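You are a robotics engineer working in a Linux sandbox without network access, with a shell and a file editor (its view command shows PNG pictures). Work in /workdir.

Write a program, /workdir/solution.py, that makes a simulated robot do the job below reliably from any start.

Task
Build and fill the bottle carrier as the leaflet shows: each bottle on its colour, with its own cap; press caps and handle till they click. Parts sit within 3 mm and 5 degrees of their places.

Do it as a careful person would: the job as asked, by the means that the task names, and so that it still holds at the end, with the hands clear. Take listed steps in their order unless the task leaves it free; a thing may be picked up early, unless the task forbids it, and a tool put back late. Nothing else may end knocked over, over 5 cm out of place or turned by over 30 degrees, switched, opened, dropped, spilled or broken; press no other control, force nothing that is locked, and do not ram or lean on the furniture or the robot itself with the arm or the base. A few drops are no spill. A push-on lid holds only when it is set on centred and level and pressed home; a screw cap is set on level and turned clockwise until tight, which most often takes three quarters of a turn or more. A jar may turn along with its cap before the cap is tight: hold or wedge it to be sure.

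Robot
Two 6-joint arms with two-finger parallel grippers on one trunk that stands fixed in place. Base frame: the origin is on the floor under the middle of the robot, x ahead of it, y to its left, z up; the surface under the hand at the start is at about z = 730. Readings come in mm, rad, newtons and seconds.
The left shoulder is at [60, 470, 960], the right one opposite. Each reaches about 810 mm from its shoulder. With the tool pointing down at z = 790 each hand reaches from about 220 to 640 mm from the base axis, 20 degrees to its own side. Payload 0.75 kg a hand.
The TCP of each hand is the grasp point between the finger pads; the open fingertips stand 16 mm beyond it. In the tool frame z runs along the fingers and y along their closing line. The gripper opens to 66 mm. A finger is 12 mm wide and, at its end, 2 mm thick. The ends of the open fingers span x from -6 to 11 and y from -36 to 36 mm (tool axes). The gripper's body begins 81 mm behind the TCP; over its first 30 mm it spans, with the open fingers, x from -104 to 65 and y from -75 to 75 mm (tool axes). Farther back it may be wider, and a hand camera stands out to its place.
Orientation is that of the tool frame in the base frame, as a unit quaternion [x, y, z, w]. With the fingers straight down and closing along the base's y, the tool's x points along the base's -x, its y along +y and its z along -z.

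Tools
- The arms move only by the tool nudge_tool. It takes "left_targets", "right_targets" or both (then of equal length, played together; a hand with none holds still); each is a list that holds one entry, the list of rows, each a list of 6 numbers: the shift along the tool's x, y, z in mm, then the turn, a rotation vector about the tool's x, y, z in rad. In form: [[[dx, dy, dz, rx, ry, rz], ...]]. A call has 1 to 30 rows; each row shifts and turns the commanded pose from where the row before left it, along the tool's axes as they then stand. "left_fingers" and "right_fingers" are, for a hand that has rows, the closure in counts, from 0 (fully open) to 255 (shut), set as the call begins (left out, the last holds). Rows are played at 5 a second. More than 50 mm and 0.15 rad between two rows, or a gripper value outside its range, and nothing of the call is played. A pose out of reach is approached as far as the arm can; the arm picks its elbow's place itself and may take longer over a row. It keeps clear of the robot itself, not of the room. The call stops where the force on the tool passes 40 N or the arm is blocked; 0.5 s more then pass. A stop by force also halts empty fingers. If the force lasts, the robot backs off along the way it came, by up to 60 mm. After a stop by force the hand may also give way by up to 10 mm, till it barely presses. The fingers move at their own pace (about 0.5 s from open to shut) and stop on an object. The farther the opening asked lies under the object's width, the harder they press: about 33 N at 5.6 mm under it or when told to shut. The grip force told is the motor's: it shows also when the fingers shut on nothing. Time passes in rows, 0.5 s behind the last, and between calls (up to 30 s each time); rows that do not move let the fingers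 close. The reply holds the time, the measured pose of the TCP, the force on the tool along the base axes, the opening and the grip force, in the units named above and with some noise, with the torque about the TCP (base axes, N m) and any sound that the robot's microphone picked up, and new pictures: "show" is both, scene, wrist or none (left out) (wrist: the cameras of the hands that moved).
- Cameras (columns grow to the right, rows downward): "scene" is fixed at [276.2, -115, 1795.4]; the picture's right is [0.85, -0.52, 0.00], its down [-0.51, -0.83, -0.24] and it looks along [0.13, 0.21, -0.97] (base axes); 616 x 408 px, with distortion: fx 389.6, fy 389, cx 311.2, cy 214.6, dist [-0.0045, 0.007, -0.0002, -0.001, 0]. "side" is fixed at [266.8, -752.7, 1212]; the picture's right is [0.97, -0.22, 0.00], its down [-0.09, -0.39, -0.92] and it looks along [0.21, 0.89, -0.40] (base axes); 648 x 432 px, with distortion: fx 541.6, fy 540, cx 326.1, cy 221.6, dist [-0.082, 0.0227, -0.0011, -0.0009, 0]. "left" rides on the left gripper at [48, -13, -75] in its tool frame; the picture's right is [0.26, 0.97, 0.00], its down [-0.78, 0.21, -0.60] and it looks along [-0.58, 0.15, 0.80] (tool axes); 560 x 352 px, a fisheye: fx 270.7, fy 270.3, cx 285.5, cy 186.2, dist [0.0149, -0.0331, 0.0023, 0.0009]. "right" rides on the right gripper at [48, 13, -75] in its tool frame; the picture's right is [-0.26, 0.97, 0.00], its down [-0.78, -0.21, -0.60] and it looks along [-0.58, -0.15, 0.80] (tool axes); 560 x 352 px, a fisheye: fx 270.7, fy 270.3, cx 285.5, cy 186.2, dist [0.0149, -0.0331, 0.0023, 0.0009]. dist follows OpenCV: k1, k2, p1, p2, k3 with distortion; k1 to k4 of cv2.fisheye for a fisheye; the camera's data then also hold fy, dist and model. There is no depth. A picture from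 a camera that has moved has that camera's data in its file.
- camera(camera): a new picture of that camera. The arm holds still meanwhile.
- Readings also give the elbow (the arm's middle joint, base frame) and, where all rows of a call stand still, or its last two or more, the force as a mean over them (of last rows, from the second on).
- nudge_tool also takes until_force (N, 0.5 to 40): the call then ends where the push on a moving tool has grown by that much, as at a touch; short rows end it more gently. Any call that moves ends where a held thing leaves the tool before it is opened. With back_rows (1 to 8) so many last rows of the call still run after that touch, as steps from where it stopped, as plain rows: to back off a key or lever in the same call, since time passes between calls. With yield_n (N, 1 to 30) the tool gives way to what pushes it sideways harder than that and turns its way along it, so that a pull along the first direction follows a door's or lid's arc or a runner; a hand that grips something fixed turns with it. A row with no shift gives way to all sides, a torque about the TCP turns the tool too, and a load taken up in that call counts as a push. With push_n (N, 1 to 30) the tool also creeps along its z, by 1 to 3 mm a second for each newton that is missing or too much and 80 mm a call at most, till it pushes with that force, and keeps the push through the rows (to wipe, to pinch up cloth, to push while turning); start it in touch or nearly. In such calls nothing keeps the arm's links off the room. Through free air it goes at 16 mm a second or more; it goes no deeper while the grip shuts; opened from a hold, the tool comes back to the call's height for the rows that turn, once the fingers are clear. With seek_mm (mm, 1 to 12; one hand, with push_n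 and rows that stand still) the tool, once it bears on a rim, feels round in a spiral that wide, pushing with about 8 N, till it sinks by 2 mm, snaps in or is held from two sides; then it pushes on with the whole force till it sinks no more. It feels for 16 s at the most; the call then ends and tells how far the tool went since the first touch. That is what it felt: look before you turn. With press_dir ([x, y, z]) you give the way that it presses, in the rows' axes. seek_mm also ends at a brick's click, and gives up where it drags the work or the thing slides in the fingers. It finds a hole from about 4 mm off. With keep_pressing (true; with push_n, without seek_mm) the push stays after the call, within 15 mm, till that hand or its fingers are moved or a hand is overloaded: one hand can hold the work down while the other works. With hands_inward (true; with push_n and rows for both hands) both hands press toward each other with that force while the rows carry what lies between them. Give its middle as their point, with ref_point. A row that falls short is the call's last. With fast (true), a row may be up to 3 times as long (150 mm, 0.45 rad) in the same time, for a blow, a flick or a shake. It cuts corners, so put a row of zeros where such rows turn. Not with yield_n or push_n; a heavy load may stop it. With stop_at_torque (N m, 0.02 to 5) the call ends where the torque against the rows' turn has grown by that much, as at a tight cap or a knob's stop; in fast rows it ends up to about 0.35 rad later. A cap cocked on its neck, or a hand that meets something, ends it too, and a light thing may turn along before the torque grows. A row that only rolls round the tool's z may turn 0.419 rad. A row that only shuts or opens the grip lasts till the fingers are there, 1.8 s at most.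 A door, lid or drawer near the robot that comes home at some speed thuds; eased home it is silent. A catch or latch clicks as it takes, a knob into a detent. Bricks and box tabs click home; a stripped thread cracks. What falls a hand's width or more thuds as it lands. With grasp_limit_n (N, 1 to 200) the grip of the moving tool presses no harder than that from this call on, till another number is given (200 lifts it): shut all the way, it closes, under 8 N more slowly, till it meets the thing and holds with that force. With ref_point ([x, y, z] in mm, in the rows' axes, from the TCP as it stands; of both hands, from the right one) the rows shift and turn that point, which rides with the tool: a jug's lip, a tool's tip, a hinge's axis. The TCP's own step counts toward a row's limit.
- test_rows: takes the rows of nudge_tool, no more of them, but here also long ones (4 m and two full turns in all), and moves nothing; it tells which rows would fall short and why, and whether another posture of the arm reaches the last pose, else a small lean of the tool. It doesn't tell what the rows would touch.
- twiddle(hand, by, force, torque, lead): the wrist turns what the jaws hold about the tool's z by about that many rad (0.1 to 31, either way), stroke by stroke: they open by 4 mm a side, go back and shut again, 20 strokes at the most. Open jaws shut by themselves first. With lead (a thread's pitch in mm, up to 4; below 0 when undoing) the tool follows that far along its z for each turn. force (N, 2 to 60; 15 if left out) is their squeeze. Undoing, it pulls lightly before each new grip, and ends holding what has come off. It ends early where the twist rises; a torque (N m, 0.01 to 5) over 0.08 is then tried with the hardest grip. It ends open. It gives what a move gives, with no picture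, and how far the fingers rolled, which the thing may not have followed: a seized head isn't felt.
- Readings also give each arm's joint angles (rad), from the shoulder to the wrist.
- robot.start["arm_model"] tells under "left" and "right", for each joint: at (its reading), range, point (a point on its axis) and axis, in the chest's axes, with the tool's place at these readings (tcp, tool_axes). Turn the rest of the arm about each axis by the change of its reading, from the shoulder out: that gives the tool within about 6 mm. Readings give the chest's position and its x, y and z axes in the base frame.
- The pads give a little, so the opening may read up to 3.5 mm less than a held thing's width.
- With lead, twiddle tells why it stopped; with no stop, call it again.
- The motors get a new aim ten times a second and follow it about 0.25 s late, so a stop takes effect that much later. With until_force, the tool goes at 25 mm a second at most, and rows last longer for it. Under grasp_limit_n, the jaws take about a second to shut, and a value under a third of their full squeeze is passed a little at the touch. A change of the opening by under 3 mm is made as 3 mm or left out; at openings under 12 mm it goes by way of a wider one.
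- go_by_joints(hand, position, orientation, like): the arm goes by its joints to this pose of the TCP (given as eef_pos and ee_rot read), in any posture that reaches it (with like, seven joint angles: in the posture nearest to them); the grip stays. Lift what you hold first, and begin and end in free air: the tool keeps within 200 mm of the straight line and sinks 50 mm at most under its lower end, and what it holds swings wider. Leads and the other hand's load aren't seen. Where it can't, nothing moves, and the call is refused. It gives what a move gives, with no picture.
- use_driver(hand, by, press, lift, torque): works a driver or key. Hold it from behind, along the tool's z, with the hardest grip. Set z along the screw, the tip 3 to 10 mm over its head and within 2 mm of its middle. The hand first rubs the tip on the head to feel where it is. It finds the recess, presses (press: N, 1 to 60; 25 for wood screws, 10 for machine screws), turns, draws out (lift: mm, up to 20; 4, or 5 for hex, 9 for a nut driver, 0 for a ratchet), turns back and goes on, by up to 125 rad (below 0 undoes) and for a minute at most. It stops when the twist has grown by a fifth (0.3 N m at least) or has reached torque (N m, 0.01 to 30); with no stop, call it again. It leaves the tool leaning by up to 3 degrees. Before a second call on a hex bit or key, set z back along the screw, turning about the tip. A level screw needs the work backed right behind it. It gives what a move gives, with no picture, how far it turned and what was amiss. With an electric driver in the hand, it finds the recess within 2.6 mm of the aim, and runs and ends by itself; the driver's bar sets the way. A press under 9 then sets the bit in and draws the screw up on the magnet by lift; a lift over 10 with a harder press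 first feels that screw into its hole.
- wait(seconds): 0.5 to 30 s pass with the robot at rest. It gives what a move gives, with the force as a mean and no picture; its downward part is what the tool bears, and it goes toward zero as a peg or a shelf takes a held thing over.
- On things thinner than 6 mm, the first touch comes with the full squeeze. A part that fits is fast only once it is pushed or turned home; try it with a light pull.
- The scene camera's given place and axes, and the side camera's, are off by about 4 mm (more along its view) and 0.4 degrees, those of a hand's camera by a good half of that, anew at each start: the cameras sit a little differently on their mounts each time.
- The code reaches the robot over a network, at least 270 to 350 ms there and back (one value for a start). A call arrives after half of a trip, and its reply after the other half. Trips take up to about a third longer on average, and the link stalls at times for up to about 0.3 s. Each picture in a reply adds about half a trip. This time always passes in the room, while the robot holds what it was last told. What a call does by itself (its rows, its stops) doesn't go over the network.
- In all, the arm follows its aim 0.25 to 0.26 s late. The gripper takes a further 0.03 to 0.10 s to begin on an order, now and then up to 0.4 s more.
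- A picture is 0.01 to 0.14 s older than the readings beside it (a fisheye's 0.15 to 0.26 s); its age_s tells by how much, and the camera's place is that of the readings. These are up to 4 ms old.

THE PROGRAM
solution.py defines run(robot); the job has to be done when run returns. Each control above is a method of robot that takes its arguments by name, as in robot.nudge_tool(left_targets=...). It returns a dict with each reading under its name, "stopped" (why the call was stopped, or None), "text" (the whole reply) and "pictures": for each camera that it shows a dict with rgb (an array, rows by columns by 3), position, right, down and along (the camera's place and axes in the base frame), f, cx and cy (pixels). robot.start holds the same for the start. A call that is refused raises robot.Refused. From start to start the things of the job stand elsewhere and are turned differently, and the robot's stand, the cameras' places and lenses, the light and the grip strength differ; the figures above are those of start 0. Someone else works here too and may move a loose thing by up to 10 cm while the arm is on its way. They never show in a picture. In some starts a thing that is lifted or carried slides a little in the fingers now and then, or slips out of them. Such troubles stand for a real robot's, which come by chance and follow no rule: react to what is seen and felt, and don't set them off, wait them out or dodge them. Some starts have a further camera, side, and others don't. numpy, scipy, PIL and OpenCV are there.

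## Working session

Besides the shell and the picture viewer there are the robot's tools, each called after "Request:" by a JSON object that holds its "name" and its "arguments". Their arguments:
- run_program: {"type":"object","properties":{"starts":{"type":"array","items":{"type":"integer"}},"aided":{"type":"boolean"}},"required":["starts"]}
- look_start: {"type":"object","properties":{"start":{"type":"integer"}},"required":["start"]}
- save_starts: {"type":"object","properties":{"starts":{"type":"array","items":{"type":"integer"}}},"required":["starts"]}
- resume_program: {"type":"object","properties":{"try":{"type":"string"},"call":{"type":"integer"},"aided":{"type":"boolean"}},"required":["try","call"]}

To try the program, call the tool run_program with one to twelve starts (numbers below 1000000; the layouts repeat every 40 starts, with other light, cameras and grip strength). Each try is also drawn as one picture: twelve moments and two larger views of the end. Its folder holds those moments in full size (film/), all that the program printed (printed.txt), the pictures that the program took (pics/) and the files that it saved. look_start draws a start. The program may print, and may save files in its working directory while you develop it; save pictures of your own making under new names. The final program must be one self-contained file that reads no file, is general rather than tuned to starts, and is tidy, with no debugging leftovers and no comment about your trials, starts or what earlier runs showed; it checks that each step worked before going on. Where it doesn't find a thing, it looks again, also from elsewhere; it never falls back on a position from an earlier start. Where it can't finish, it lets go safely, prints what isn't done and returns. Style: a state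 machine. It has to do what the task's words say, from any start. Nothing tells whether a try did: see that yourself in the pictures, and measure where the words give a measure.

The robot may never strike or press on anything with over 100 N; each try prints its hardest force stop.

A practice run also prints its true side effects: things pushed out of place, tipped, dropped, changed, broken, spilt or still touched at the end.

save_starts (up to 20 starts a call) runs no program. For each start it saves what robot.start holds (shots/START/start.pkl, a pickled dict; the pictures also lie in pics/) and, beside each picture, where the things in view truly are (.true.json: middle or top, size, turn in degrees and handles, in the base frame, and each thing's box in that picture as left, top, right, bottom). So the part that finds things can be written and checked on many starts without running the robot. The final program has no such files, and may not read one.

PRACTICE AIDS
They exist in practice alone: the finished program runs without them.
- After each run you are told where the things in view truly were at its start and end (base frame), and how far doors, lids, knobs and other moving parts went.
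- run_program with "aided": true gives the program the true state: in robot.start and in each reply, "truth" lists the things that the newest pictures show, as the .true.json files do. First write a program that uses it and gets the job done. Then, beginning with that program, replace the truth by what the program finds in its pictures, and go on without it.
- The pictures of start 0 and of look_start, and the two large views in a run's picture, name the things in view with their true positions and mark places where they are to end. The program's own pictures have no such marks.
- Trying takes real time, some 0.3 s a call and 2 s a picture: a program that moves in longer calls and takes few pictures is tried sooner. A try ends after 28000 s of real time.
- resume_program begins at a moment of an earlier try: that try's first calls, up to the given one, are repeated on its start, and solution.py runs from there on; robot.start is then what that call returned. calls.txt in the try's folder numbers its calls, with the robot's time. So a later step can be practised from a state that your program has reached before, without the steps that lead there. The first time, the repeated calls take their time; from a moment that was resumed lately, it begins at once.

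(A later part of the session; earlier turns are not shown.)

```bash
cd /workdir; cat src/d_arm.py
```

```text
# ---------------------------------------------------------------------------------------------------- arms

UPPER_ARM, FOREARM, HAND = np.array([59.5, 0, 300.0]), 300.0, 199.8


class Linkage(Body):
    """The joints of one arm, in the frame of its shoulder. The belief holds the offsets of their readings."""

    DOUBT = np.radians([1, 0.5, 0.5, 3, 2.5, 3.5])

    def __init__(self, belief, shoulder):
        mounting = Body(belief, "shoulder", local=shift(*shoulder), doubt=spread(4, 2, 0.2))
        super().__init__(belief, "linkage", None, mounting, np.zeros(6), self.DOUBT)
        self.angles, self.latest = np.zeros(6), (None, None)

    def chain(self, angles):
        """The frames of the six joints and the tool."""
        offsets = (0, 0, 0), (0, 0, 0), UPPER_ARM, (0, 0, FOREARM), (0, 0, 0), (0, 0, 0)
        frames = [np.eye(4)]
        for offset, axis, angle in zip(offsets, "zyyzyz", np.degrees(angles)):
            frames.append(frames[-1] @ shift(*offset) @ turn(axis, angle))
        return np.array(frames[1:] + [frames[-1] @ shift(z=HAND)])

    def solve(self, pose):
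        """The joint angles for a pose of the tool. The elbow is stretched out where the pose is too far."""
        wrist = apply(pose, (0, 0, -HAND))
        upper, crook = norm(UPPER_ARM), np.arctan2(UPPER_ARM[0], UPPER_ARM[2])
        cosine = (wrist @ wrist - upper ** 2 - FOREARM ** 2) / (2 * upper * FOREARM)
        bend, waist = np.arccos(min(cosine, 1)), np.arctan2(wrist[1], wrist[0])
        lift = (np.arctan2(norm(wrist[:2]), wrist[2]) - crook
                - np.arctan2(FOREARM * np.sin(bend), upper + FOREARM * np.cos(bend)))
        rest = turn("y", -np.degrees(lift + bend + crook)) @ turn("z", -np.degrees(waist)) @ pose
        return np.array([waist, lift, bend + crook, np.arctan2(rest[1, 2], rest[0, 2]),
                         np.arccos(np.clip(rest[2, 2], -1, 1)), np.arctan2(rest[2, 1], -rest[2, 0])])

    def frames(self):
        """The true frames of the joints and the tool, in the base frame."""
        angles = tuple(self.angles + self.local)
        if angles != self.latest[0]:
            self.latest = angles, self.chain(angles)
        return self.parent.pose() @ self.latest[1]

    def axes(self):
        """The small motion in the base frame for a turn of each joint."""
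        return np.array([adjoint(frame)[:, k] for frame, k in zip(self.frames(), (5, 4, 4, 5, 4, 5))]).T

    def pose(self):
        return self.frames()[-1]

    def motions(self):
        out = self.parent.motions()
        out[:, self.span] = self.axes()
        return out

    def corrected(self, step):
        return self.local + step

    def doubt_more(self):
        self.belief.cov[self.span, self.span] += np.diag(np.square(0.06 * self.DOUBT))


class Forearm(Body):
    def __init__(self, belief, linkage):
        shape = Shape()
        shape.box((-36, -36, -FOREARM - 30), (36, 36, 25))
        super().__init__(belief, "forearm", shape, linkage, np.eye(4))

    def pose(self):
        return self.parent.frames()[3]


def camera_pose(picture):
    pose = shift(*picture["position"])
    pose[:3, :3] = Rotation.from_matrix(np.c_[picture["right"], picture["down"], picture["along"]]).as_matrix()
    return pose


class Setback(Exception):
    """A step did not go as planned."""


class Arm:
    """One arm with its hand and camera. All its poses are true ones, as far as the belief knows."""

    PLAY = spread(0.4, 0.4, 0.1, 0.1)
    STIFFNESS = np.array([170e3, 320e3, 300e3, 35e3, 115e3, 35e3])
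    JITTER = np.radians([0.06, 0.15, 0.28, 0.15, 0.15, 0.2])
    LEARNING = np.array([0.4, 0.4, 0.2, 0.2, 0.2, 0.2])
    OPEN = 66.0

    def __init__(self, robot, belief, name, hear):
        self.robot, self.belief, self.name, self.hear = robot, belief, name, hear
        self.side = 1 if name == "left" else -1
        self.shoulder = np.array([60.0, 470.0 * self.side, 960.0])
        self.linkage = Linkage(belief, self.shoulder)
        self.hand = Body(belief, name + " hand", None, self.linkage, np.eye(4), self.PLAY)
        self.forearm = Forearm(belief, self.linkage)
        self.limbs = self.hand, self.forearm
        self.mount = inv(shift(*self.shoulder) @ self.reading(robot.start)) @ camera_pose(robot.start["pictures"][name])
        self.camera = Body(belief, name, None, self.hand, self.mount, spread(1.4, 2.8, 0.3, 0.3))
        self.eye = View(robot.start["pictures"][name], self.camera)
        self.lags = np.radians([[0.13, 0.37, 0.85, 0.2, 0.2, 0.17], [-0.13, 0.03, 0.0, -0.17, -0.2, -0.17]])
        self.rising = np.ones(6, int)
        self.command = self.reading(robot.start)
        self.opening = self.fellow = self.aim = self.force = None
        self.trim, self.bias = np.zeros(6), np.zeros(3)
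        self.passed = self.linkage.angles = self.linkage.solve(self.command)
        self.read(robot.start)

    def reading(self, reply):
        pose = shift(*(reply[self.name + "_eef_pos"] - self.shoulder))
        pose[:3, :3] = Rotation.from_quat(reply[self.name + "_ee_rot"]).as_matrix()
        return pose

    def follow(self, reading):
        """Takes in a new reading of the tool. What the offsets leave unexplained changes as the arm moves."""
        before = self.linkage.pose()
        self.linkage.angles = self.linkage.solve(reading)
        distance, angle = gap(before, self.linkage.pose())
        kept = np.exp(-distance / 150 - angle / 25)
        self.hand.local = screw(kept * unscrew(self.hand.local))
        self.belief.cov[self.hand.span] *= kept
        self.belief.cov[:, self.hand.span] *= kept
        self.hand.loosen(self.PLAY * np.sqrt(1 - kept ** 2))

    def read(self, reply):
        self.follow(self.reading(reply))
        self.width = reply[self.name + "_grip_width"]
        self.hand.shape = gripper_shape(round(self.width * 2) / 2)

    def call(self, control, **arguments):
        """Uses a control of the robot. The resting arm creeps, so both take in the reply."""
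        reply = getattr(self.robot, control)(**arguments)
        self.read(reply)
        self.fellow.read(reply)
        self.force = reply[self.name + "_force"][2]
        self.hear(reply["text"])
        return reply

    def pose(self):
        return self.hand.pose()

    def laden(self):
        return len(self.hand.load()) > 1

    def grips(self, width):
        """Whether the shut fingers have something of this width between them."""
        return max(width / 2, width - 5) < self.width < width + 1.3

    def cramped(self):
        return self.room([self.pose()])[0] < 25

    def pads(self):
        """The tool's axes at the place where the fingers pinch."""
        return self.pose() @ shift(2.5, 0, 14)

    def view(self):
        picture = self.robot.camera(camera=self.name)["pictures"][self.name]
        self.follow(shift(*-self.shoulder) @ camera_pose(picture) @ inv(self.mount))
        return View(picture, self.camera)

    def joints(self, pose):
        """The readings at which the hand is truly at the pose."""
        return self.linkage.solve(inv(self.linkage.parent.pose()) @ pose @ inv(self.hand.local)) - self.linkage.local

    @contextmanager
    def imagine(self, pose):
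        """Lets the belief have the hand at the pose for a while."""
        angles, self.linkage.angles = self.linkage.angles, self.joints(pose)
        try:
            yield
        finally:
            self.linkage.angles = angles

    def room(self, poses, width=None, skip=(), closing=0.0):
        """The clearance of the forearm, the hand and what it carries at each of the poses."""
        movers = [(self.hand.shape if width is None else gripper_shape(width, closing), np.eye(4))]
        movers += [(body.shape, inv(self.pose()) @ body.pose()) for body in self.belief.solids(skip)
                   if body.rides(self.hand)]
        skip = [*skip, *self.limbs, *(body for body in self.belief.bodies if body.rides(self.hand))]
        forearms = [self.linkage.parent.pose() @ self.linkage.chain(self.joints(pose) + self.linkage.local)[3]
                    for pose in poses]
        return np.minimum(self.belief.clearance(movers, poses, skip),
                          self.belief.clearance([(self.forearm.shape, np.eye(4))], forearms, skip))

    def facing(self, target, yaw, elevation, distance):
        """The pose in which the camera looks at the target, past the tips of the fingers."""
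        tool = pointing((0, 0, 0), yaw, 71 - elevation)
        sight = apply(turn("z", yaw) @ turn("y", elevation), (distance, 0, 0))
        return shift(*(target - sight - apply(tool, self.camera.local[:3, 3]))) @ tool

    def strain(self, pose):
        """How awkward the pose is for the arm: about 0 to 1, and infinite where it is out of reach."""
        waist, lift, elbow, twist, wrist, roll = np.degrees(self.joints(pose))
        if abs(waist) > 80 or not (34 < elbow < 160 and lift < 68 and abs(twist) < 120 and 18 < wrist < 120 and abs(roll) < 165):
            return np.inf
        return (max(0, 68 - elbow) / 32) ** 2 + (twist / 120) ** 2 + (roll / 180) ** 2 + (max(0, 40 - wrist) / 30) ** 2

    def raised(self, pose, height):
        """The pose lifted to a height, and drawn in as far as the arm needs for that."""
        pose = shift(z=max(0, height - pose[2, 3])) @ pose
        while norm(reach := apply(pose, (0, 0, -HAND)) - self.shoulder) > 590 and norm(reach[:2]) > 100:
            pose = shift(*(-5 * unit(reach[:2]))) @ pose
        return pose

    def tool(self, angles):
        """Where the hand truly is at these readings."""
        return self.linkage.parent.pose() @ self.linkage.chain(angles + self.linkage.local)[-1] @ self.hand.local

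    def sweep(self, a, b):
        """Poses from a to b with all joints turning evenly."""
        first, last = self.joints(a), self.joints(b)
        count = int(max(abs(last - first) @ [650, 550, 400, 150, 220, 0] / 42, np.degrees(abs(last - first).max()) / 7,
                        gap(a, b)[1] / 7)) + 1
        return [self.tool(angles) for angles in np.linspace(first, last, count + 1)[1:]]

    def path(self, poses, step=35.0):
        """Poses to pass in even steps, with a gentle start and end."""
        way = [poses[0]] + [pose for a, b in pairwise(poses) for pose in between(a, b, step)]
        for _ in range(2):
            for index in (-1, 1):
                a, b = (way[-1], way[-2]) if index < 0 else way[:2]
                if max(gap(a, b) / np.array([8, 2])) > 1:
                    way.insert(index, a @ screw(0.35 * unscrew(inv(a) @ b)))
        return way[1:]

    def lag(self, angles):
        """How far each joint comes to rest from its aim, after falling and after rising. The shoulder's lag grows
        with the weight that it bears."""
        elbow = apply(turn("y", np.degrees(angles[1])), UPPER_ARM)[0]
        moment = 0.02 * elbow + 0.0114 * FOREARM * np.sin(angles[1] + angles[2])
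        return self.lags + moment * np.radians([[0, 0.22, 0, 0, 0, 0], [0, 0.03, 0, 0, 0, 0]])

    def anchor(self):
        """Sets the commanded pose afresh, to where it keeps the arm as it stands."""
        angles = self.linkage.angles - self.lag(self.linkage.angles).mean(0)
        self.command = self.linkage.chain(angles)[-1]
        like = np.insert(angles * [-self.side, 1, 1, -self.side, 1, -self.side], 2, 0)
        orientation = Rotation.from_matrix(self.command[:3, :3]).as_quat()
        position = self.command[:3, 3] + self.shoulder
        try:
            self.call("go_by_joints", hand=self.name, position=position.tolist(), orientation=orientation.tolist(),
                      like=like.tolist())
        except self.robot.Refused:
            self.command = self.linkage.chain(self.linkage.angles)[-1]

    def play(self, rows, **options):
        for first in range(0, len(rows), 30):
            reply = self.call("nudge_tool", **{self.name + "_targets": [rows[first:first + 30]]}, **options)
            if reply["stopped"]:
                self.anchor()
                raise Setback(f"the {self.name} arm was stopped: {reply['stopped']}")
            if "out of reach" in reply["text"]:
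                self.anchor()
                if np.any(rows):
                    raise Setback(f"the {self.name} arm fell short")

    def drive(self, *poses, step=8.0, push=0.0):
        """Goes on from the last aim through the poses. Each joint is led by the lag that friction gives it in the
        way that it turns, and by what it yields to the force with which the fingertips are to push down."""
        force = np.array([0, 0, -push])
        wrench = np.r_[force, np.cross(apply(self.pose(), (0, 0, 17)), force)]
        lead = self.linkage.axes().T @ wrench / self.STIFFNESS
        rows = []
        for pose in self.path([self.aim, *poses], step):
            angles = self.joints(pose) + self.trim
            turning = abs(angles - self.passed) > self.JITTER
            self.rising = np.where(turning, angles > self.passed, self.rising)
            self.passed = np.where(turning, angles, self.passed)
            command = self.linkage.chain(angles - self.lag(angles)[self.rising, range(6)] + lead)[-1]
            distance, angle = gap(self.command, command)
            for left in range(int(max(distance / 48, angle / 8.3)) + 1, 0, -1):
                row = unscrew(inv(self.command) @ command) / left
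                rows.append(row.tolist())
                self.command = self.command @ screw(row)
        self.aim = poses[-1]
        self.play(rows)

    def move(self, *poses, step=35.0, free=True):
        """Goes from where the hand is through the poses. In free air the lags are learnt."""
        self.aim, self.passed, self.trim = self.pose(), self.linkage.angles, np.zeros(6)
        turned = abs(self.joints(poses[-1]) - self.linkage.angles) > 0.015
        self.drive(*poses, step=step)
        if free:
            if max(gap(self.pose(), self.aim) / np.array([20, 4])) > 1:
                self.anchor()
                raise Setback(f"the {self.name} arm did not get where it was sent")
            surprise = self.linkage.angles - self.joints(self.aim)
            self.lags[self.rising, range(6)] += turned * np.clip(surprise, -0.008, 0.008) * self.LEARNING

    def miss(self, point=(0, 0, 17)):
        return apply(self.pose(), point) - apply(self.aim, point)

    def trim_by(self, motion):
        self.trim = self.trim + self.joints(motion @ self.aim) - self.joints(self.aim)

    def steer(self, point):
        """Trims the next moves so that a point of the hand gets over its place. A slight turn about the wrist does
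        that with the least backlash."""
        wrist = apply(self.aim, (0, 0, -HAND))
        lever, step = apply(self.aim, point) - wrist, -0.9 * self.miss(point)
        step[2] = -step[:2] @ lever[:2] / lever[2]
        self.trim_by(shift(*wrist) @ screw([0, 0, 0, *np.cross(lever, step) / (lever @ lever)]) @ shift(*-wrist))

    def refine(self, tolerance, point=(0, 0, 17)):
        """Corrects till a point of the hand is that nearly over or under its place."""
        for attempt in range(6):
            *aside, above = self.miss(point)
            high = above > 2
            if norm(aside) < tolerance + 0.1 * attempt and not high:
                return
            self.steer(point)
            if high:
                self.trim_by(shift(z=-0.7 * above))
            self.drive(self.aim)
        if norm(np.maximum(self.miss(point), [-np.inf, -np.inf, 0])) > 5:
            raise Setback(f"something is in the way of the {self.name} hand")

    def settle(self, pose, tolerance, point=(0, 0, 17)):
        self.move(pose)
        self.refine(tolerance, point)

    def meet(self, pose):
        """Goes to a pose in the air, and corrects in all directions."""
        self.move(pose)
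        for _ in range(4):
            if norm(self.miss()) > 1.5:
                self.trim_by(shift(*-0.7 * self.miss()))
                self.drive(self.aim)

    def unload(self):
        """Takes back the push, without lifting the hand."""
        self.aim = shift(z=self.miss()[2]) @ self.aim
        self.passed = self.joints(self.aim) + self.trim
        self.drive(self.aim)

    def route(self, goal):
        """Poses that take the hand to the goal over whatever is in between, or none if there is no such way."""
        def crossing(a, b):
            way = self.sweep(a, b)
            poses = np.array([*between(a, way[0], 12), *way, *between([a, *way][-2], b, 12)])
            near = norm(poses[:, None, :3, 3] - [start[:3, 3], goal[:3, 3]], axis=2)
            return way if (self.room(poses) >= np.minimum(18, (ends - 2 + 0.3 * near).min(1))).all() else []

        start = self.pose()
        ends = self.room([start, goal])
        if ends[1] < 0:
            return []
        if way := crossing(start, goal):
            return way
        low, high = sorted([start[2, 3], goal[2, 3]])
        for back, height in product((0, 60), np.r_[high:high + 260:20, high - 30:low:-30]):
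            out = start @ shift(z=-back)
            up, over = self.raised(out, height), self.raised(goal, height)
            if ((way := crossing(up, over)) and self.room(between(over, goal, 20)).min() > min(ends[1] - 3, 10)
                    and self.room(between(start, out, 20) + between(out, up, 20)).min() > min(ends[0], 0) - 3):
                return [out, up, *way, goal] if back else [up, *way, goal]
        return []

    def go(self, goal):
        """Takes the hand to the goal if the way is free."""
        if way := self.route(goal):
            self.move(*way, step=45)
        return bool(way)

    def travel(self, goal):
        """Takes the hand to the goal, and the other arm out of the way if need be."""
        if not (self.go(goal) or self.fellow.park() and self.go(goal)):
            raise Setback(f"the {self.name} arm has no free way")

    def claim(self, poses):
        """Sends the other arm away if it is near to where this one is going to be."""
        for pose in poses:
            with self.imagine(pose):
                crowded = self.fellow.cramped()
            if crowded:
                self.fellow.park()
                return

    def back_off(self, height):
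        self.move(self.raised(self.pose(), self.pose()[2, 3] + height))

    def retreat(self, distance):
        self.move(self.pose() @ shift(z=-distance), step=20)

    def park(self):
        home = pointing((300, 330 * self.side, 1000), -30 * self.side)
        return gap(self.pose(), home)[0] > 20 and self.go(home)

    def watch(self, target, yaw, elevation, distance):
        """Points the camera at the target, from as near to this side as the arm has room."""
        for extra, swing in product((0, 40, 80), (0, -15, 15, -30, 30, -50, 50)):
            pose = self.facing(target, yaw + swing, elevation, distance + extra)
            if self.strain(pose) < 2 and self.room([pose], self.OPEN)[0] > 30 and self.go(pose):
                if not self.laden():
                    self.fingers(self.OPEN)
                return True
        return False

    def fingers(self, width):
        if width == self.opening:
            return
        self.opening = width
        closure = int(np.clip((self.OPEN - width) / 0.259, 0, 255))
        self.play([[0.0] * 6] * 2, **{self.name + "_fingers": closure, "grasp_limit_n": 200})
```

```bash
cd /workdir; cat src/c_belief.py
```

```text
# ---------------------------------------------------------------------------------------------------- belief

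class Body:
    """A rigid thing, placed relative to its parent. It owns six entries of the belief."""

    def __init__(self, belief, name, shape=None, parent=None, local=None, doubt=None):
        self.belief, self.name, self.shape, self.parent = belief, name, shape, parent
        self.local = local
        self.span = belief.add(self, spread() if doubt is None else doubt)

    @property
    def known(self):
        return self.local is not None and (self.parent is None or self.parent.known)

    def pose(self):
        return self.parent.pose() @ self.local if self.parent else self.local

    @contextmanager
    def ignored(self):
        """Takes the body out of the belief for a while."""
        local, self.local = self.local, None
        try:
            yield
        finally:
            self.local = local

    def rides(self, other):
        return self.parent is not None and (self.parent is other or self.parent.rides(other))

    def load(self):
        """The body and all that rides on it."""
        return [body for body in self.belief.solids() if body is self or body.rides(self)]

    def middle(self):
        return apply(self.pose(), self.shape.bounds()[0])

    def pieces(self):
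        """The bodies whose edges together tell where this one is."""
        return [self]

    def motions(self):
        """The small motion of the body in the base frame for each entry of the belief."""
        out = self.parent.motions() if self.parent else np.zeros((6, len(self.belief.cov)))
        out[:, self.span] += adjoint(self.pose())
        return out

    def corrected(self, step):
        return self.local @ screw(step)

    def loosen(self, doubt, axes=None):
        """Allows that the body has moved a little, along and about the given axes or level ones at its origin."""
        pose = self.pose()
        lever = adjoint(inv(pose) @ (shift(*pose[:3, 3]) if axes is None else axes)) * doubt
        self.belief.cov[self.span, self.span] += lever @ lever.T

    def reset(self, parent, local, doubt):
        """Forgets what was known of the body's place."""
        self.parent, self.local = parent, local
        self.belief.cov[self.span] = self.belief.cov[:, self.span] = 0
        self.loosen(doubt)

    def attach(self, parent):
        """Leaves the body where it is, to move with another parent from now on."""
        pose, motions = self.pose(), self.motions()
        self.parent, self.local = parent, inv(parent.pose()) @ pose if parent else pose
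        change = np.eye(len(self.belief.cov))
        change[self.span] = adjoint(inv(pose)) @ (motions - parent.motions() if parent else motions)
        self.belief.cov = change @ self.belief.cov @ change.T


class View:
    """A picture, made ready for finding edges and colours in it."""

    def __init__(self, picture, camera):
        self.lens, self.camera = picture, camera
        rgb = picture["rgb"].astype(np.float32)
        self.image = cv2.GaussianBlur(rgb * (190 / np.percentile(rgb.max(2), 85)), (0, 0), 0.6)
        self.hsv = cv2.cvtColor(self.image, cv2.COLOR_RGB2HSV)
        dx, dy = cv2.Sobel(self.image, -1, 1, 0) / 8, cv2.Sobel(self.image, -1, 0, 1) / 8
        xx, xy, yy = (dx * dx).sum(2), (dx * dy).sum(2), (dy * dy).sum(2)
        self.grain = np.dstack([xx - yy, 2 * xy]) / (xx + yy + 60)[..., None]
        self.maps = {}

    def project(self, points):
        """Pixels of points given in the camera's own axes."""
        x, y, z = np.moveaxis(points, -1, 0)
        k = self.lens["dist"]
        if self.lens["model"] == "fisheye":
            radius = np.hypot(x, y) + 1e-9
            angle = np.minimum(np.arctan2(radius, z), 1.45)
            scale = angle * np.polyval([*k[3::-1], 1], angle ** 2) / radius
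            u, v = x * scale, y * scale
        else:
            x, y = np.clip([x, y] / np.maximum(z, 1), -1.5, 1.5)
            square = x * x + y * y
            scale = np.polyval([k[4], k[1], k[0], 1], square)
            u = x * scale + 2 * k[2] * x * y + k[3] * (square + 2 * x * x)
            v = y * scale + 2 * k[3] * x * y + k[2] * (square + 2 * y * y)
        return np.stack([self.lens["f"] * u + self.lens["cx"], self.lens["fy"] * v + self.lens["cy"]], -1)

    def pixels(self, points):
        return self.project(apply(inv(self.camera.pose()), points))

    def slopes(self, points):
        """How the points' pixels move with a small motion in the base frame: n x 2 x 6."""
        moved = self.pixels(points[:, None] + np.r_[np.zeros((1, 3)), 0.05 * np.eye(3)])
        slope = (moved[:, 1:] - moved[:, :1]).swapaxes(1, 2) / 0.05
        return np.concatenate([slope, np.cross(points[:, None], slope)], 2)

    def inside(self, pixels):
        height, width = self.image.shape[:2]
        framed = ((pixels > 3) & (pixels < [width - 4, height - 4])).all(-1)
        if self.lens["model"] == "fisheye":
            framed &= norm(pixels - [self.lens["cx"], self.lens["cy"]], axis=-1) < self.lens["f"]
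        return framed

    def colour(self, name):
        """The saturation of the pixels that have this hue."""
        if name not in self.maps:
            hue, width = HUES[name]
            match = np.exp(-0.5 * (wrap(self.hsv[..., 0] - hue) / width) ** 2)
            self.maps[name] = match * self.hsv[..., 1] * np.clip(self.hsv[..., 2] / 25 - 1, 0, 1)
        return self.maps[name]

    def directions(self, blur):
        """Edges as vectors of twice their normal's angle, smeared so wide."""
        if blur not in self.maps:
            self.maps[blur] = smear(self.grain, blur)
        return self.maps[blur]

    def nearest_edges(self, pixels, normals, reach):
        """For each pixel the offset along its normal of the best edge within reach, and that edge's strength."""
        offsets = np.arange(-reach - 1, reach + 1.01, 0.5)
        across = pixels[:, None] + offsets[:, None] * normals[:, None]
        tangents = normals[:, None, ::-1] * [1, -1]
        profile = sum(sample(self.image, across + side * tangents, cv2.INTER_CUBIC) for side in (-1.5, 0, 1.5)) / 3
        strength = norm(profile[:, 2:] - profile[:, :-2], axis=2)
        before, here, after = strength[:, :-2], strength[:, 1:-1], strength[:, 2:]
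        offsets = offsets[2:-2]
        merit = np.where((here >= before) & (here > after), np.sqrt(here) * np.exp(-(offsets / reach) ** 2), 0)
        best = np.arange(len(pixels)), merit.argmax(1)
        fraction = 0.25 * (before - after)[best] / np.minimum((before - 2 * here + after)[best], -1e-6)
        return offsets[best[1]] + np.clip(fraction, -0.5, 0.5), np.where(merit[best] > 0, here[best], 0)


def smear(grain, blur):
    return cv2.GaussianBlur(grain, (0, 0), blur) * np.hypot(1, blur / 1.5)


def sample(image, pixels, method=cv2.INTER_LINEAR):
    if not pixels.size:
        return np.zeros(pixels.shape[:2] + image.shape[2:])
    return cv2.remap(image, pixels.astype(np.float32), None, method)


class Sighting:
    """The edges and colour patches of one body that one view should show."""

    def __init__(self, view, body):
        self.view, self.body = view, body
        pose, eye = body.pose(), view.camera.pose()[:3, 3]
        points, directions = body.shape.outline(apply(inv(pose), eye))
        shown = body.belief.visible(view, apply(pose, points), body)
        pixels = view.pixels(apply(pose, points))
        tangents = view.pixels(apply(pose, points + directions)) - pixels
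        shown &= norm(tangents, axis=1) > 0.3 * view.lens["f"] / norm(apply(pose, points) - eye, axis=1)
        self.points, self.normals = points[shown], unit(tangents[shown])[:, ::-1] * [1, -1]
        self.patches = []
        for colour, points, weight in body.shape.patches:
            shown = body.belief.visible(view, apply(pose, points), body, solid=False)
            if shown.any():
                self.patches.append((colour, points[shown], weight / len(points)))

    def motions(self):
        return self.body.motions() - self.view.camera.motions()

    def pixels(self, points, motions=None):
        """Where the points show, also after each of some small motions."""
        points = apply(self.body.pose(), points)
        pixels = self.view.pixels(points)
        if motions is None:
            return pixels
        return pixels + (motions @ self.view.slopes(points).reshape(-1, 6).T).reshape(len(motions), -1, 2)

    def merit(self, motions, blur):
        """How well the picture agrees with the body after each of the small motions."""
        x, y = self.normals.T
        found = sample(self.view.directions(blur), self.pixels(self.points, motions))
        total = (found * np.c_[x * x - y * y, 2 * x * y]).sum(2).mean(1)
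        for colour, points, weight in self.patches:
            total += weight * sample(self.view.colour(colour), self.pixels(points, motions)).sum(1)
        return total

    def hue(self):
        """How well the picture shows the colour that the body is known by."""
        for colour, points, weight in self.patches:
            if colour == self.body.shape.colour and weight > 0:
                return sample(self.view.colour(colour), self.pixels(points)[None]).mean()
        return 1.0


class Belief:
    """All bodies and the joint covariance of the errors in their poses."""

    def __init__(self):
        self.bodies = []
        self.cov = np.zeros((0, 0))
        self.random = np.random.default_rng(0)

    def add(self, body, doubt):
        span = slice(len(self.cov), len(self.cov) + 6)
        self.bodies.append(body)
        self.cov = np.pad(self.cov, (0, 6))
        self.cov[span, span] = np.diag(np.square(doubt))
        return span

    def solids(self, skip=()):
        return [body for body in self.bodies if body.shape and body.known and body not in skip]

    def visible(self, view, points, owner, solid=True):
        """Which points of a body the view shows, clear of the outlines of other bodies."""
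        shown = view.inside(view.pixels(points))
        eye = view.camera.pose()[:3, 3]
        for body in self.solids(() if solid else (owner,)):
            if shown.any():
                back = inv(body.pose())
                margin = -0.4 if body is owner else 1.2
                shown[shown] = ~body.shape.hides(apply(back, eye), apply(back, points[shown]), margin)
        return shown

    def exposure(self, body, view):
        """The share of the body that is in the picture with nothing else before it."""
        core = 0.7 * body.shape.skin + 0.3 * body.shape.skin.mean(0)
        return self.visible(view, apply(body.pose(), core), body, solid=False).mean()

    def save(self):
        return self.cov.copy(), [(body.parent, body.local) for body in self.bodies]

    def restore(self, saved):
        self.cov = saved[0].copy()
        for body, (parent, local) in zip(self.bodies, saved[1]):
            body.parent, body.local = parent, local

    def correct(self, step):
        for body in self.bodies:
            if body.known:
                body.local = body.corrected(step[body.span])

    def likeliest(self, sightings):
        """Draws errors from the belief and narrows them down to the one that best explains the pictures."""
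        motions = np.vstack([sighting.motions() for sighting in sightings])
        scale = np.tile([1, 1, 1, 200, 200, 200], len(sightings))[:, None]
        variances, axes = np.linalg.eigh((scale * motions) @ self.cov @ (scale * motions).T)
        keep = variances > 1e-3
        basis = self.cov @ (scale * motions).T @ axes[:, keep] / np.sqrt(variances[keep])
        draws = self.random.standard_normal((1500, keep.sum()))
        shares = np.sqrt([len(sighting.points) for sighting in sightings])
        for _ in range(7):
            moves = np.split(draws @ (motions @ basis).T, len(sightings), 1)
            width = max(np.median(norm(s.pixels(s.points[::5], m[:50]).std(0), axis=1))
                        for s, m in zip(sightings, moves))
            blur = 6.0 if width > 16 else 3.5 if width > 7 else 2.0 if width > 3 else 1.0
            merit = np.average([s.merit(m, blur) for s, m in zip(sightings, moves)], 0, shares)
            elite = draws[np.argsort(0.004 * (draws ** 2).sum(1) - merit)[:25]]
            if width < 1.5:
                break
            noise = self.random.standard_normal((500, len(elite))) @ (elite - elite.mean(0)) / len(elite) ** 0.5
            draws = np.r_[elite, elite[self.random.integers(10, size=500)] + 0.6 * noise]
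        return basis @ elite[:5].mean(0)

    def observe(self, body, views, least=0.45):
        """Fits the body to the pictures. Returns the share of its edges that matched; a poor fit changes nothing."""
        def sight():
            return [s for s in (Sighting(*pair) for pair in product(views, body.pieces())) if len(s.points) >= 12]

        saved, sightings = self.save(), sight()
        if not sightings:
            return None
        total = self.likeliest(sightings)
        self.correct(total)
        for reach in (4.0, 3.0, 2.0, 1.5):
            if reach > 2:
                sightings = sight() or sightings
            matches = []
            for s in sightings:
                pixels = s.pixels(s.points)
                offsets, strength = s.view.nearest_edges(pixels, s.normals, reach)
                matches.append((pixels + offsets[:, None] * s.normals, np.clip(strength / 8 - 0.3, 0, 1)))
            for _ in range(2):
                information, pull, hits = 0, 0, []
                for s, (targets, trust) in zip(sightings, matches):
                    points = apply(s.body.pose(), s.points)
                    pixels = s.view.pixels(points)
                    misses = ((targets - pixels) * s.normals).sum(1)
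                    rows = (s.view.slopes(points) * s.normals[..., None]).sum(1)
                    noise = 0.4 ** 2 + 0.25 ** 2 * (rows[:, :3] ** 2).sum(1)
                    weights = trust / (1 + (3 * misses / reach) ** 2) / noise * min(1, 40 / len(points))
                    bias = np.c_[0.2 * s.normals, 0.003 * ((pixels - pixels.mean(0)) * s.normals).sum(1)]
                    terms = np.c_[rows, misses]
                    shared = bias.T * weights @ terms
                    sums = terms.T * weights @ terms - shared.T @ inv(bias.T * weights @ bias + np.eye(3)) @ shared
                    motions = s.motions()
                    information = information + motions.T @ sums[:6, :6] @ motions
                    pull = pull + motions.T @ sums[:6, 6]
                    hits.append((abs(misses) < 0.9) & (trust > 0.15))
                cov = np.linalg.solve(np.eye(len(total)) + self.cov @ information, self.cov)
                step = cov @ (pull + information @ total) - total
                self.correct(step)
                total += step
        self.cov = (cov + cov.T) / 2
        quality = np.concatenate(hits).mean() * min(1, max(s.hue() for s in sightings) / 0.25)
        if quality < least:
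            self.restore(saved)
        return quality

    def discover(self, body, view, pose, doubt):
        """Puts the body where a picture roughly shows it, which ties its errors to those of that camera."""
        body.reset(None, pose, spread())
        body.loosen(doubt, shift(*body.middle()))
        rows = view.slopes(apply(pose, body.shape.skin)).reshape(-1, 6) @ (body.motions() - view.camera.motions())
        information = rows.T @ rows / len(rows) * 6 / 5.0 ** 2
        self.cov = np.linalg.solve(np.eye(len(self.cov)) + self.cov @ information, self.cov)

    def distance(self, points, skip=()):
        """How far each point is from the nearest body."""
        return np.min([body.shape.distance(apply(inv(body.pose()), points)) for body in self.solids(skip)], 0)

    def clearance(self, movers, poses, skip=()):
        """The least distance from the other bodies of shapes that ride on a frame, for each pose of that frame."""
        least = np.full(len(poses), 60.0)
        for shape, offset in movers:
            middle, radius = shape.bounds()
            for body in self.solids(skip):
                relative = inv(body.pose()) @ np.asarray(poses) @ offset
                near = body.shape.distance(relative[:, :3] @ np.r_[middle, 1]) < radius + least
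                for i in np.flatnonzero(near):
                    least[i] = min(least[i], body.shape.distance(apply(relative[i], shape.skin)).min(),
                                   shape.distance(apply(inv(relative[i]), body.shape.skin)).min())
        return least
```

```bash
cd /workdir; cat src/a_geometry.py src/b_shapes.py
```

```text
"""Builds and fills the bottle carrier with two arms.

The arms' readings are a few degrees off, so one Kalman filter holds the joint offsets, the camera mounts and the
poses of all things, and every picture refines it by fitting the things' edges. A state machine draws the carrier to
where both arms reach it and then takes the parts through the leaflet's steps, checking each before it goes on.
Lengths are in mm, angles in degrees unless they are joint angles, and poses are 4 x 4 matrices.
"""
import re
from contextlib import contextmanager
from functools import lru_cache
from itertools import pairwise, product

import cv2
import numpy as np
from scipy.spatial import ConvexHull
from scipy.spatial.transform import Rotation

TABLE = 730.0
COLOURS = ("red", "orange", "yellow", "green", "blue", "purple")
HUES = {"red": (0, 10), "orange": (26, 9), "yellow": (54, 10), "green": (138, 28), "blue": (216, 14),
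        "purple": (265, 16), "wood": (31, 12)}
inv = np.linalg.inv
norm = np.linalg.norm


# ---------------------------------------------------------------------------------------------------- poses

def shift(x=0.0, y=0.0, z=0.0):
    pose = np.eye(4)
    pose[:3, 3] = x, y, z
    return pose


def turn(axis, degrees):
    i, j = {"x": (1, 2), "y": (2, 0), "z": (0, 1)}[axis]
    pose = np.eye(4)
    pose[i, i] = pose[j, j] = np.cos(np.radians(degrees))
    pose[j, i] = np.sin(np.radians(degrees))
    pose[i, j] = -pose[j, i]
    return pose


def screw(step):
    """The pose of a shift and a rotation vector."""
    pose = shift(*step[:3])
    pose[:3, :3] = cv2.Rodrigues(np.array(step[3:], float))[0]
    return pose


def unscrew(pose):
    return np.r_[pose[:3, 3], Rotation.from_matrix(pose[:3, :3]).as_rotvec()]


def apply(pose, points):
    return np.asarray(points, float) @ pose[:3, :3].T + pose[:3, 3]


def adjoint(pose):
    """Takes a small motion in the pose's own axes to the same motion in its parent's."""
    out = np.zeros((6, 6))
    out[:3, :3] = out[3:, 3:] = pose[:3, :3]
    out[:3, 3:] = np.cross(pose[:3, 3], pose[:3, :3].T).T
    return out


def unit(vectors):
    return vectors / (norm(vectors, axis=-1, keepdims=True) + 1e-12)


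def wrap(degrees):
    return (degrees + 180) % 360 - 180


def heading(vector):
    return np.degrees(np.arctan2(vector[1], vector[0]))


def slant(pose):
    """How far the pose's z axis leans from straight up."""
    return np.degrees(np.arccos(np.clip(pose[2, 2], -1, 1)))


def gap(a, b):
    """The distance and the angle between two poses."""
    step = unscrew(inv(a) @ b)
    return norm(step[:3]), np.degrees(norm(step[3:]))


def between(a, b, step):
    """Poses on the straight way from a to b."""
    distance, angle = gap(a, b)
    count = int(max(distance / step, angle / min(7.5, step / 2))) + 1
    return [a @ screw(unscrew(inv(a) @ b) * (i + 1) / count) for i in range(count)]


def spread(xy=0.0, z=0.0, tilt=0.0, yaw=0.0):
    return np.array([xy, xy, z, *np.radians([tilt, tilt, yaw])])


def pointing(point, yaw, tilt=0.0):
    """The tool at a point with its fingers down, leaning so that they point towards the heading yaw."""
    return shift(*point) @ turn("z", yaw) @ turn("y", 180 - tilt)


def fingertips(point, yaw, tilt=0.0, beyond=0.0):
    """Like pointing, with the middle of the fingertips at the point or so far beyond it."""
    return pointing(point, yaw, tilt) @ shift(-2.5, 0, beyond - 16.9)


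def upright(pose, height):
    """The pose stood upright at a height."""
    return shift(*pose[:2, 3], height) @ turn("z", heading(pose[:3, 0]))


# ---------------------------------------------------------------------------------------------------- shapes

def circle(centre, radius, count):
    angles = (np.arange(count) + 0.5) * 2 * np.pi / count
    return np.asarray(centre, float) + radius * np.c_[np.cos(angles), np.sin(angles), 0 * angles]


def along(a, b, step, trim=1.5):
    """Points on a line, as fractions of it."""
    length = norm(np.subtract(b, a))
    count = max(2, round(length / step))
    trim = min(trim / length, 0.25)
    return trim + (np.arange(count)[:, None] + 0.5) / count * (1 - 2 * trim)


class Shape:
    """What a thing shows in a picture (edges, outlines of round parts, colours) and the convex solids it fills."""

    def __init__(self, colour=None):
        self.colour = colour
        self.edges = np.zeros((0, 9))
        self.prints = np.zeros((0, 9))
        self.tubes = np.zeros((0, 8))
        self.planes = np.zeros((0, 4))
        self.starts = []
        self.skin = np.zeros((0, 3))
        self.patches = []

    def line(self, a, b, step=5.0):
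        run = np.subtract(b, a, dtype=float)
        points = a + along(a, b, step) * run
        self.edges = np.r_[self.edges, np.c_[points, np.tile(unit(run), (len(points), 1)), 0 * points]]

    def loop(self, corners, step=5.0):
        for a, b in zip(corners, np.roll(corners, 1, 0)):
            self.line(a, b, step)

    def ring(self, centre, radius, count=24, rounded=False):
        """A circular edge. A rounded one shows only where it is the outline."""
        points = circle(centre, radius, count)
        outward = (points - centre) / radius
        self.edges = np.r_[self.edges, np.c_[points, np.cross([0, 0, 1], outward), rounded * outward]]

    def dot(self, centre, radius):
        """A circle printed on a face that looks along y. It does not show from the side."""
        outward = circle((0, 0, 0), 1, 20)[:, [0, 2, 1]]
        facing = np.tile((0, np.sign(centre[1]), 0), (len(outward), 1))
        self.prints = np.r_[self.prints, np.c_[centre + radius * outward, np.cross(facing, outward), facing]]

    def tube(self, a, b, radius_a, radius_b, step=5.0):
        run = np.subtract(b, a, dtype=float)
        t = along(a, b, step, 0.5)
        rows = np.c_[a + t * run, np.tile(unit(run), (len(t), 1)), radius_a + t * (radius_b - radius_a),
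                     0 * t + (radius_b - radius_a) / norm(run)]
        self.tubes = np.r_[self.tubes, rows]

    def solid(self, corners):
        corners = np.asarray(corners, float)
        hull = ConvexHull(corners)
        self.starts.append(len(self.planes))
        self.planes = np.r_[self.planes, np.unique(hull.equations.round(4), axis=0)]
        pairs = {tuple(sorted(pair)) for face in hull.simplices for pair in zip(face, np.roll(face, 1))}
        skin = [corners]
        for a, b in corners[np.array(sorted(pairs))]:
            skin.append(np.linspace(a, b, min(int(norm(b - a) / 14), 20) + 2)[1:-1])
        skin = np.vstack(skin)
        self.skin = np.r_[self.skin, skin[np.unique(np.round(skin / 4), axis=0, return_index=True)[1]]]

    def box(self, low, high):
        self.solid(list(product(*zip(low, high))))

    def barrel(self, x, y, profile):
        self.solid(np.vstack([circle((x, y, z), radius, 12) for z, radius in profile]))

    def patch(self, colour, points, weight):
        """Points that show the colour, or with a negative weight points that should not."""
        self.patches.append((colour, np.asarray(points, float), weight))

    def sketch(self, eyes, count):
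        """About so many points on the edges, hidden or not, and their directions, for each of many eyes."""
        stride = max(1, (len(self.edges) + 2 * len(self.tubes)) // count)
        edges, tubes = self.edges[::stride, :6].astype(np.float32), self.tubes[::stride].astype(np.float32)
        sideways = unit(np.cross(tubes[:, 3:6], eyes[:, None] - tubes[:, :3]))
        flanks = np.concatenate([tubes[:, 6:7] * sideways, tubes[:, 7:] * sideways], 2)
        rows = [np.broadcast_to(edges, (len(eyes), *edges.shape)), tubes[:, :6] + flanks, tubes[:, :6] - flanks]
        return np.split(np.concatenate(rows, 1), 2, 2)

    def outline(self, eye):
        """Points on the edges as seen from the eye, and the edges' directions there."""
        centre, axis, radius, slope = self.tubes[:, :3], self.tubes[:, 3:6], self.tubes[:, 6:7], self.tubes[:, 7:]
        rise = ((eye - centre) * axis).sum(1, keepdims=True)
        toward = eye - centre - rise * axis
        cosine = (radius + slope * rise) / (norm(toward, axis=1, keepdims=True) + 1e-9)
        seen = abs(cosine[:, 0]) < 0.9
        sideways = np.cross(axis, unit(toward)) * np.sqrt(np.maximum(1 - cosine ** 2, 0))
        sights = eye - self.edges[:, :3]
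        edges = self.edges[(sights * self.edges[:, 6:]).sum(1) * sights[:, 2] <= 0]
        prints = self.prints[(unit(eye - self.prints[:, :3]) * self.prints[:, 6:]).sum(1) > 0.4]
        points, directions = [edges[:, :3], prints[:, :3]], [edges[:, 3:6], prints[:, 3:6]]
        for side in (-1, 1):
            outward = cosine * unit(toward) + side * sideways
            points.append((centre + radius * outward)[seen])
            directions.append(unit(axis + slope * outward)[seen])
        return np.vstack(points), np.vstack(directions)

    def hides(self, eye, points, margin):
        """Which points lie behind the solids, grown by the margin."""
        at_eye = self.planes[:, :3] @ eye + self.planes[:, 3] - margin
        change = (points - eye) @ self.planes[:, :3].T + 1e-9
        crossing = -at_eye / change
        enter = np.maximum.reduceat(np.where(change < 0, crossing, 0), self.starts, axis=1)
        leave = np.minimum.reduceat(np.where(change > 0, crossing, 1), self.starts, axis=1)
        return ((enter < np.minimum(leave, 1)) & (enter > 0)).any(1)

    def bounds(self):
        middle = (self.skin.min(0) + self.skin.max(0)) / 2
        return middle, norm(self.skin - middle, axis=1).max()

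    def distance(self, points):
        """A lower bound of each point's distance from the solids."""
        heights = points @ self.planes[:, :3].T + self.planes[:, 3]
        return np.maximum.reduceat(heights, self.starts, axis=-1).min(-1)


def rectangle(x, y, z):
    return np.array([(x[0], y[0], z), (x[1], y[0], z), (x[1], y[1], z), (x[0], y[1], z)], float)


def field(x, y, z, count):
    return [(a, b, z) for a in np.linspace(*x, count[0]) for b in np.linspace(*y, count[1])]


FLOOR, WALL_TOP, WALL_X, WALL_Y, WALL = 7.2, 49.7, 94.0, 64.0, 7.6
DOTS = {colour: (64.0 * (i % 3 - 1), 33.0 if i < 3 else -33.0) for i, colour in enumerate(COLOURS)}
SOCKET_X = 110.5


def carrier_shape():
    """The origin is under the middle of the dots, x is the long way and the plate's holder is at -y."""
    shape = Shape()
    x, y = WALL_X + WALL, WALL_Y + WALL
    for z in (FLOOR, WALL_TOP):
        shape.loop(rectangle((-WALL_X, WALL_X), (-WALL_Y, WALL_Y), z), 6)
    for z in (0, WALL_TOP):
        shape.loop(rectangle((-x, x), (-y, y), z), 6)
    for corner in rectangle((-x, x), (-y, y), 0):
        shape.line(corner, corner + [0, 0, WALL_TOP])
    for colour, dot in DOTS.items():
        shape.ring((*dot, FLOOR), 16.9)
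        shape.patch(colour, circle((*dot, FLOOR), 9, 5), 1 / 6)
        shape.patch(colour, circle((*dot, FLOOR), 25, 6), -1 / 9)
    shape.patch("wood", field((-32, 32), (-33, 33), FLOOR, (2, 3)), 0.2)
    shape.box((-x, -y, 0), (x, y, FLOOR))
    shape.box((-28, -81, 7), (28, -y, 37))
    for side in (-1, 1):
        shape.box((-x, side * WALL_Y, 0), (x, side * y, WALL_TOP))
        shape.box((side * WALL_X, -y, 0), (side * x, y, WALL_TOP))
        shape.ring((side * SOCKET_X, 0, 50), 9, 16)
        shape.barrel(side * SOCKET_X, 0, [(15, 9), (50, 9)])
    return shape


def board_shape(length, thickness, height, slots=(), slot_span=(0, 0)):
    """The origin is the middle of the lower edge."""
    shape = Shape()
    x, y = (-length / 2, length / 2), (-thickness / 2, thickness / 2)
    for z in (0, height):
        shape.loop(rectangle(x, y, z), 4)
    for corner in rectangle(x, y, 0):
        shape.line(corner, corner + [0, 0, height], 3)
    for slot in slots:
        shape.edges = shape.edges[(abs(shape.edges[:, 0] - slot) > 7) | (abs(shape.edges[:, 2] - slot_span[0]) > 30)]
        for side, face in product((-3, 3), y):
            shape.line((slot + side, face, slot_span[0]), (slot + side, face, slot_span[1]), 4)
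    shape.box((x[0], y[0], 0), (x[1], y[1], height))
    return shape


def plate_shape():
    """Both faces show a dot below the name."""
    shape = board_shape(50, 4, 58)
    for face in (-2, 2):
        shape.dot((0, face, 22.2), 8.4)
    shape.patch("orange", circle((0, 22.2, 0), 4, 4)[:, [0, 2, 1]], 0.6)
    shape.patch("orange", circle((0, 22.2, 0), 17, 6)[:, [0, 2, 1]], -0.6)
    return shape


BOTTLE = ((0, 25.0), (78, 25.05), (83, 24.0), (88, 21.4), (96, 16.4))
NECK_RADIUS, BOTTLE_TOP = 13.5, 106.0


def bottle_shape(colour):
    shape = Shape(colour)
    for (low, low_radius), (high, high_radius) in pairwise(BOTTLE):
        shape.tube((0, 0, low), (0, 0, high), low_radius, high_radius, 4)
    shape.tube((0, 0, 97), (0, 0, BOTTLE_TOP - 2), NECK_RADIUS, NECK_RADIUS, 2.5)
    shape.ring((0, 0, 0), 25, 32)
    shape.ring((0, 0, BOTTLE[-1][0]), BOTTLE[-1][1], 16)
    shape.ring((0, 0, BOTTLE_TOP), 12.4, 24, rounded=True)
    shape.ring((0, 0, BOTTLE_TOP), 11, 28)
    shape.barrel(0, 0, BOTTLE)
    shape.barrel(0, 0, [(95, NECK_RADIUS), (BOTTLE_TOP - 2, NECK_RADIUS), (BOTTLE_TOP - 0.2, 12.4)])
    inside = [circle((0, 0, z), radius, 6) for z, radius in ((25, 18), (50, 18), (78, 18), (98, 10))]
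    shape.patch(colour, np.vstack(inside), 1)
    shape.patch(colour, np.r_[circle((0, 0, 115), 45, 8), circle((0, 0, -5), 45, 8)], -0.8)
    return shape


CAP_RADIUS, CAP_TOP = 17.3, 15.5


def cap_shape(colour):
    shape = Shape(colour)
    shape.ring((0, 0, CAP_TOP - 0.1), 16.7, 40, rounded=True)
    shape.ring((0, 0, 0), CAP_RADIUS - 0.2, 32)
    shape.tube((0, 0, 0), (0, 0, CAP_TOP - 1), CAP_RADIUS, CAP_RADIUS, 3)
    shape.barrel(0, 0, [(0, CAP_RADIUS), (CAP_TOP - 2, CAP_RADIUS), (CAP_TOP - 0.1, 16.7)])
    shape.patch(colour, np.r_[circle((0, 0, CAP_TOP), 12, 8), circle((0, 0, 5), 12, 8)], 1)
    shape.patch(colour, circle((0, 0, 8), 30, 12), -1)
    return shape


HANDLE_HEIGHT = 148.0


def handle_shape():
    """The origin is midway between the ends of the legs."""
    shape = Shape()
    rod, bend, grip = 3.7, 27.0, 9.4
    arc = np.radians(np.linspace(0, 90, 5))
    for side in (-1, 1):
        knee = np.c_[side * (SOCKET_X - bend + bend * np.cos(arc)), 0 * arc, HANDLE_HEIGHT - bend + bend * np.sin(arc)]
        for a, b in pairwise([(side * SOCKET_X, 0, 0), *knee, (side * 50, 0, HANDLE_HEIGHT)]):
            shape.tube(a, b, rod, rod)
            shape.solid([np.add(end, corner) for end in (a, b) for corner in np.r_[np.eye(3), -np.eye(3)] * rod])
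    shape.tube((-46, 0, HANDLE_HEIGHT), (46, 0, HANDLE_HEIGHT), grip, grip, 4)
    shape.solid([(x, u, HANDLE_HEIGHT + v) for x in (-50, 50) for u, v, _ in circle((0, 0, 0), grip, 8)])
    shape.patch("wood", field((-40, 40), (0, 0), HANDLE_HEIGHT, (7, 1)), 0.3)
    return shape


TRAY_FLOOR, TRAY_RIM = 6.0, 13.8


def tray_shape(x, y, colour=None):
    shape = Shape(colour)
    shape.loop(rectangle(x, y, TRAY_RIM), 6)
    corner_gap = norm(shape.edges[:, None, :3] - rectangle(x, y, TRAY_RIM), axis=2).min(1)
    shape.edges = shape.edges[corner_gap > 12]
    shape.box((x[0] + 3, y[0] + 3, 0), (x[1] - 3, y[1] - 3, TRAY_FLOOR - 2.5))
    for end, inward in ((0, 4), (1, -4)):
        shape.box((x[end], y[0], 4), (x[end] + inward, y[1], TRAY_RIM))
        shape.box((x[0], y[end], 4), (x[1], y[end] + inward, TRAY_RIM))
    return shape


def kit_shape():
    """The blue tray. The origin is under the middle of the long divider."""
    shape = tray_shape((-128.5, 128.5), (-144, 82.5), "blue")
    shape.patch("blue", field((-115, 115), (-132, 70), TRAY_FLOOR, (7, 7)), 1)
    shape.patch("blue", np.r_[field((-145, 145), (-135, 75), TRAY_FLOOR, (2, 6)),
                              field((-120, 120), (-160, 100), TRAY_FLOOR, (6, 2))], -1)
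    for side in (-1, 1):
        shape.barrel(side * SOCKET_X, 54.5, [(5, 9), (31, 9)])
    return shape


def room_shape():
    """The table, the robot's own stand and the leaflet that leans beyond the work."""
    shape = Shape()
    shape.box((-500, -1000, TABLE - 300), (1000, 1000, TABLE - 2.5))
    shape.box((-500, -700, TABLE - 1), (178, 700, 833))
    shape.solid([(x, y, z) for y in (-700, 700) for x, z in ((712, TABLE), (1000, TABLE), (860, TABLE + 300))])
    shape.skin = shape.skin[:1]
    return shape


@lru_cache(maxsize=None)
def gripper_shape(width, closing=0.0):
    """The hand in the tool frame, with the finger edges that its own camera sees. The fingers fill all that they
    pass in closing by so much."""
    shape = Shape()
    for side in (-1, 1):
        def finger(x, y, z):
            return x, side * (width / 2 + y), z
        shape.line(finger(-2.6, 0.15, 15), finger(-19.6, 4.95, -31), 3)
        shape.line(finger(7.8, 3.75, 15), finger(14, 17.25, -16), 3)
        shape.line(finger(-1.6, 0.15, 16.9), finger(6.8, 0.15, 16.9), 1.5)
        shape.tube(finger(19.25, 17, -48.15), finger(19.25, 25, -48.15), 7.4, 7.4, 2)
        sections = ((16.9, -2, 7.4, 0, 2.5), (-33, -20.4, 17.3, 5.2, 24.5), (-72, -30, 17, 7, 27))
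        shape.solid([finger(x, y, z) for z, x0, x1, y0, y1 in sections for x in (x0, x1) for y in (y0 - closing / 2, y1)])
        shape.solid([finger(19.25 + u, y, -48.15 + v) for u, v, _ in circle((0, 0, 0), 7.4, 8) for y in (6, 27)])
    shape.box((-22, -76, -97), (22, 76, -72))
    shape.box((-118, -26, -136), (-40, 26, -92))
    shape.box((-40, -35, -215), (35, 35, -97))
    shape.box((22, -24, -90), (63, 24, -68))
    return shape
```

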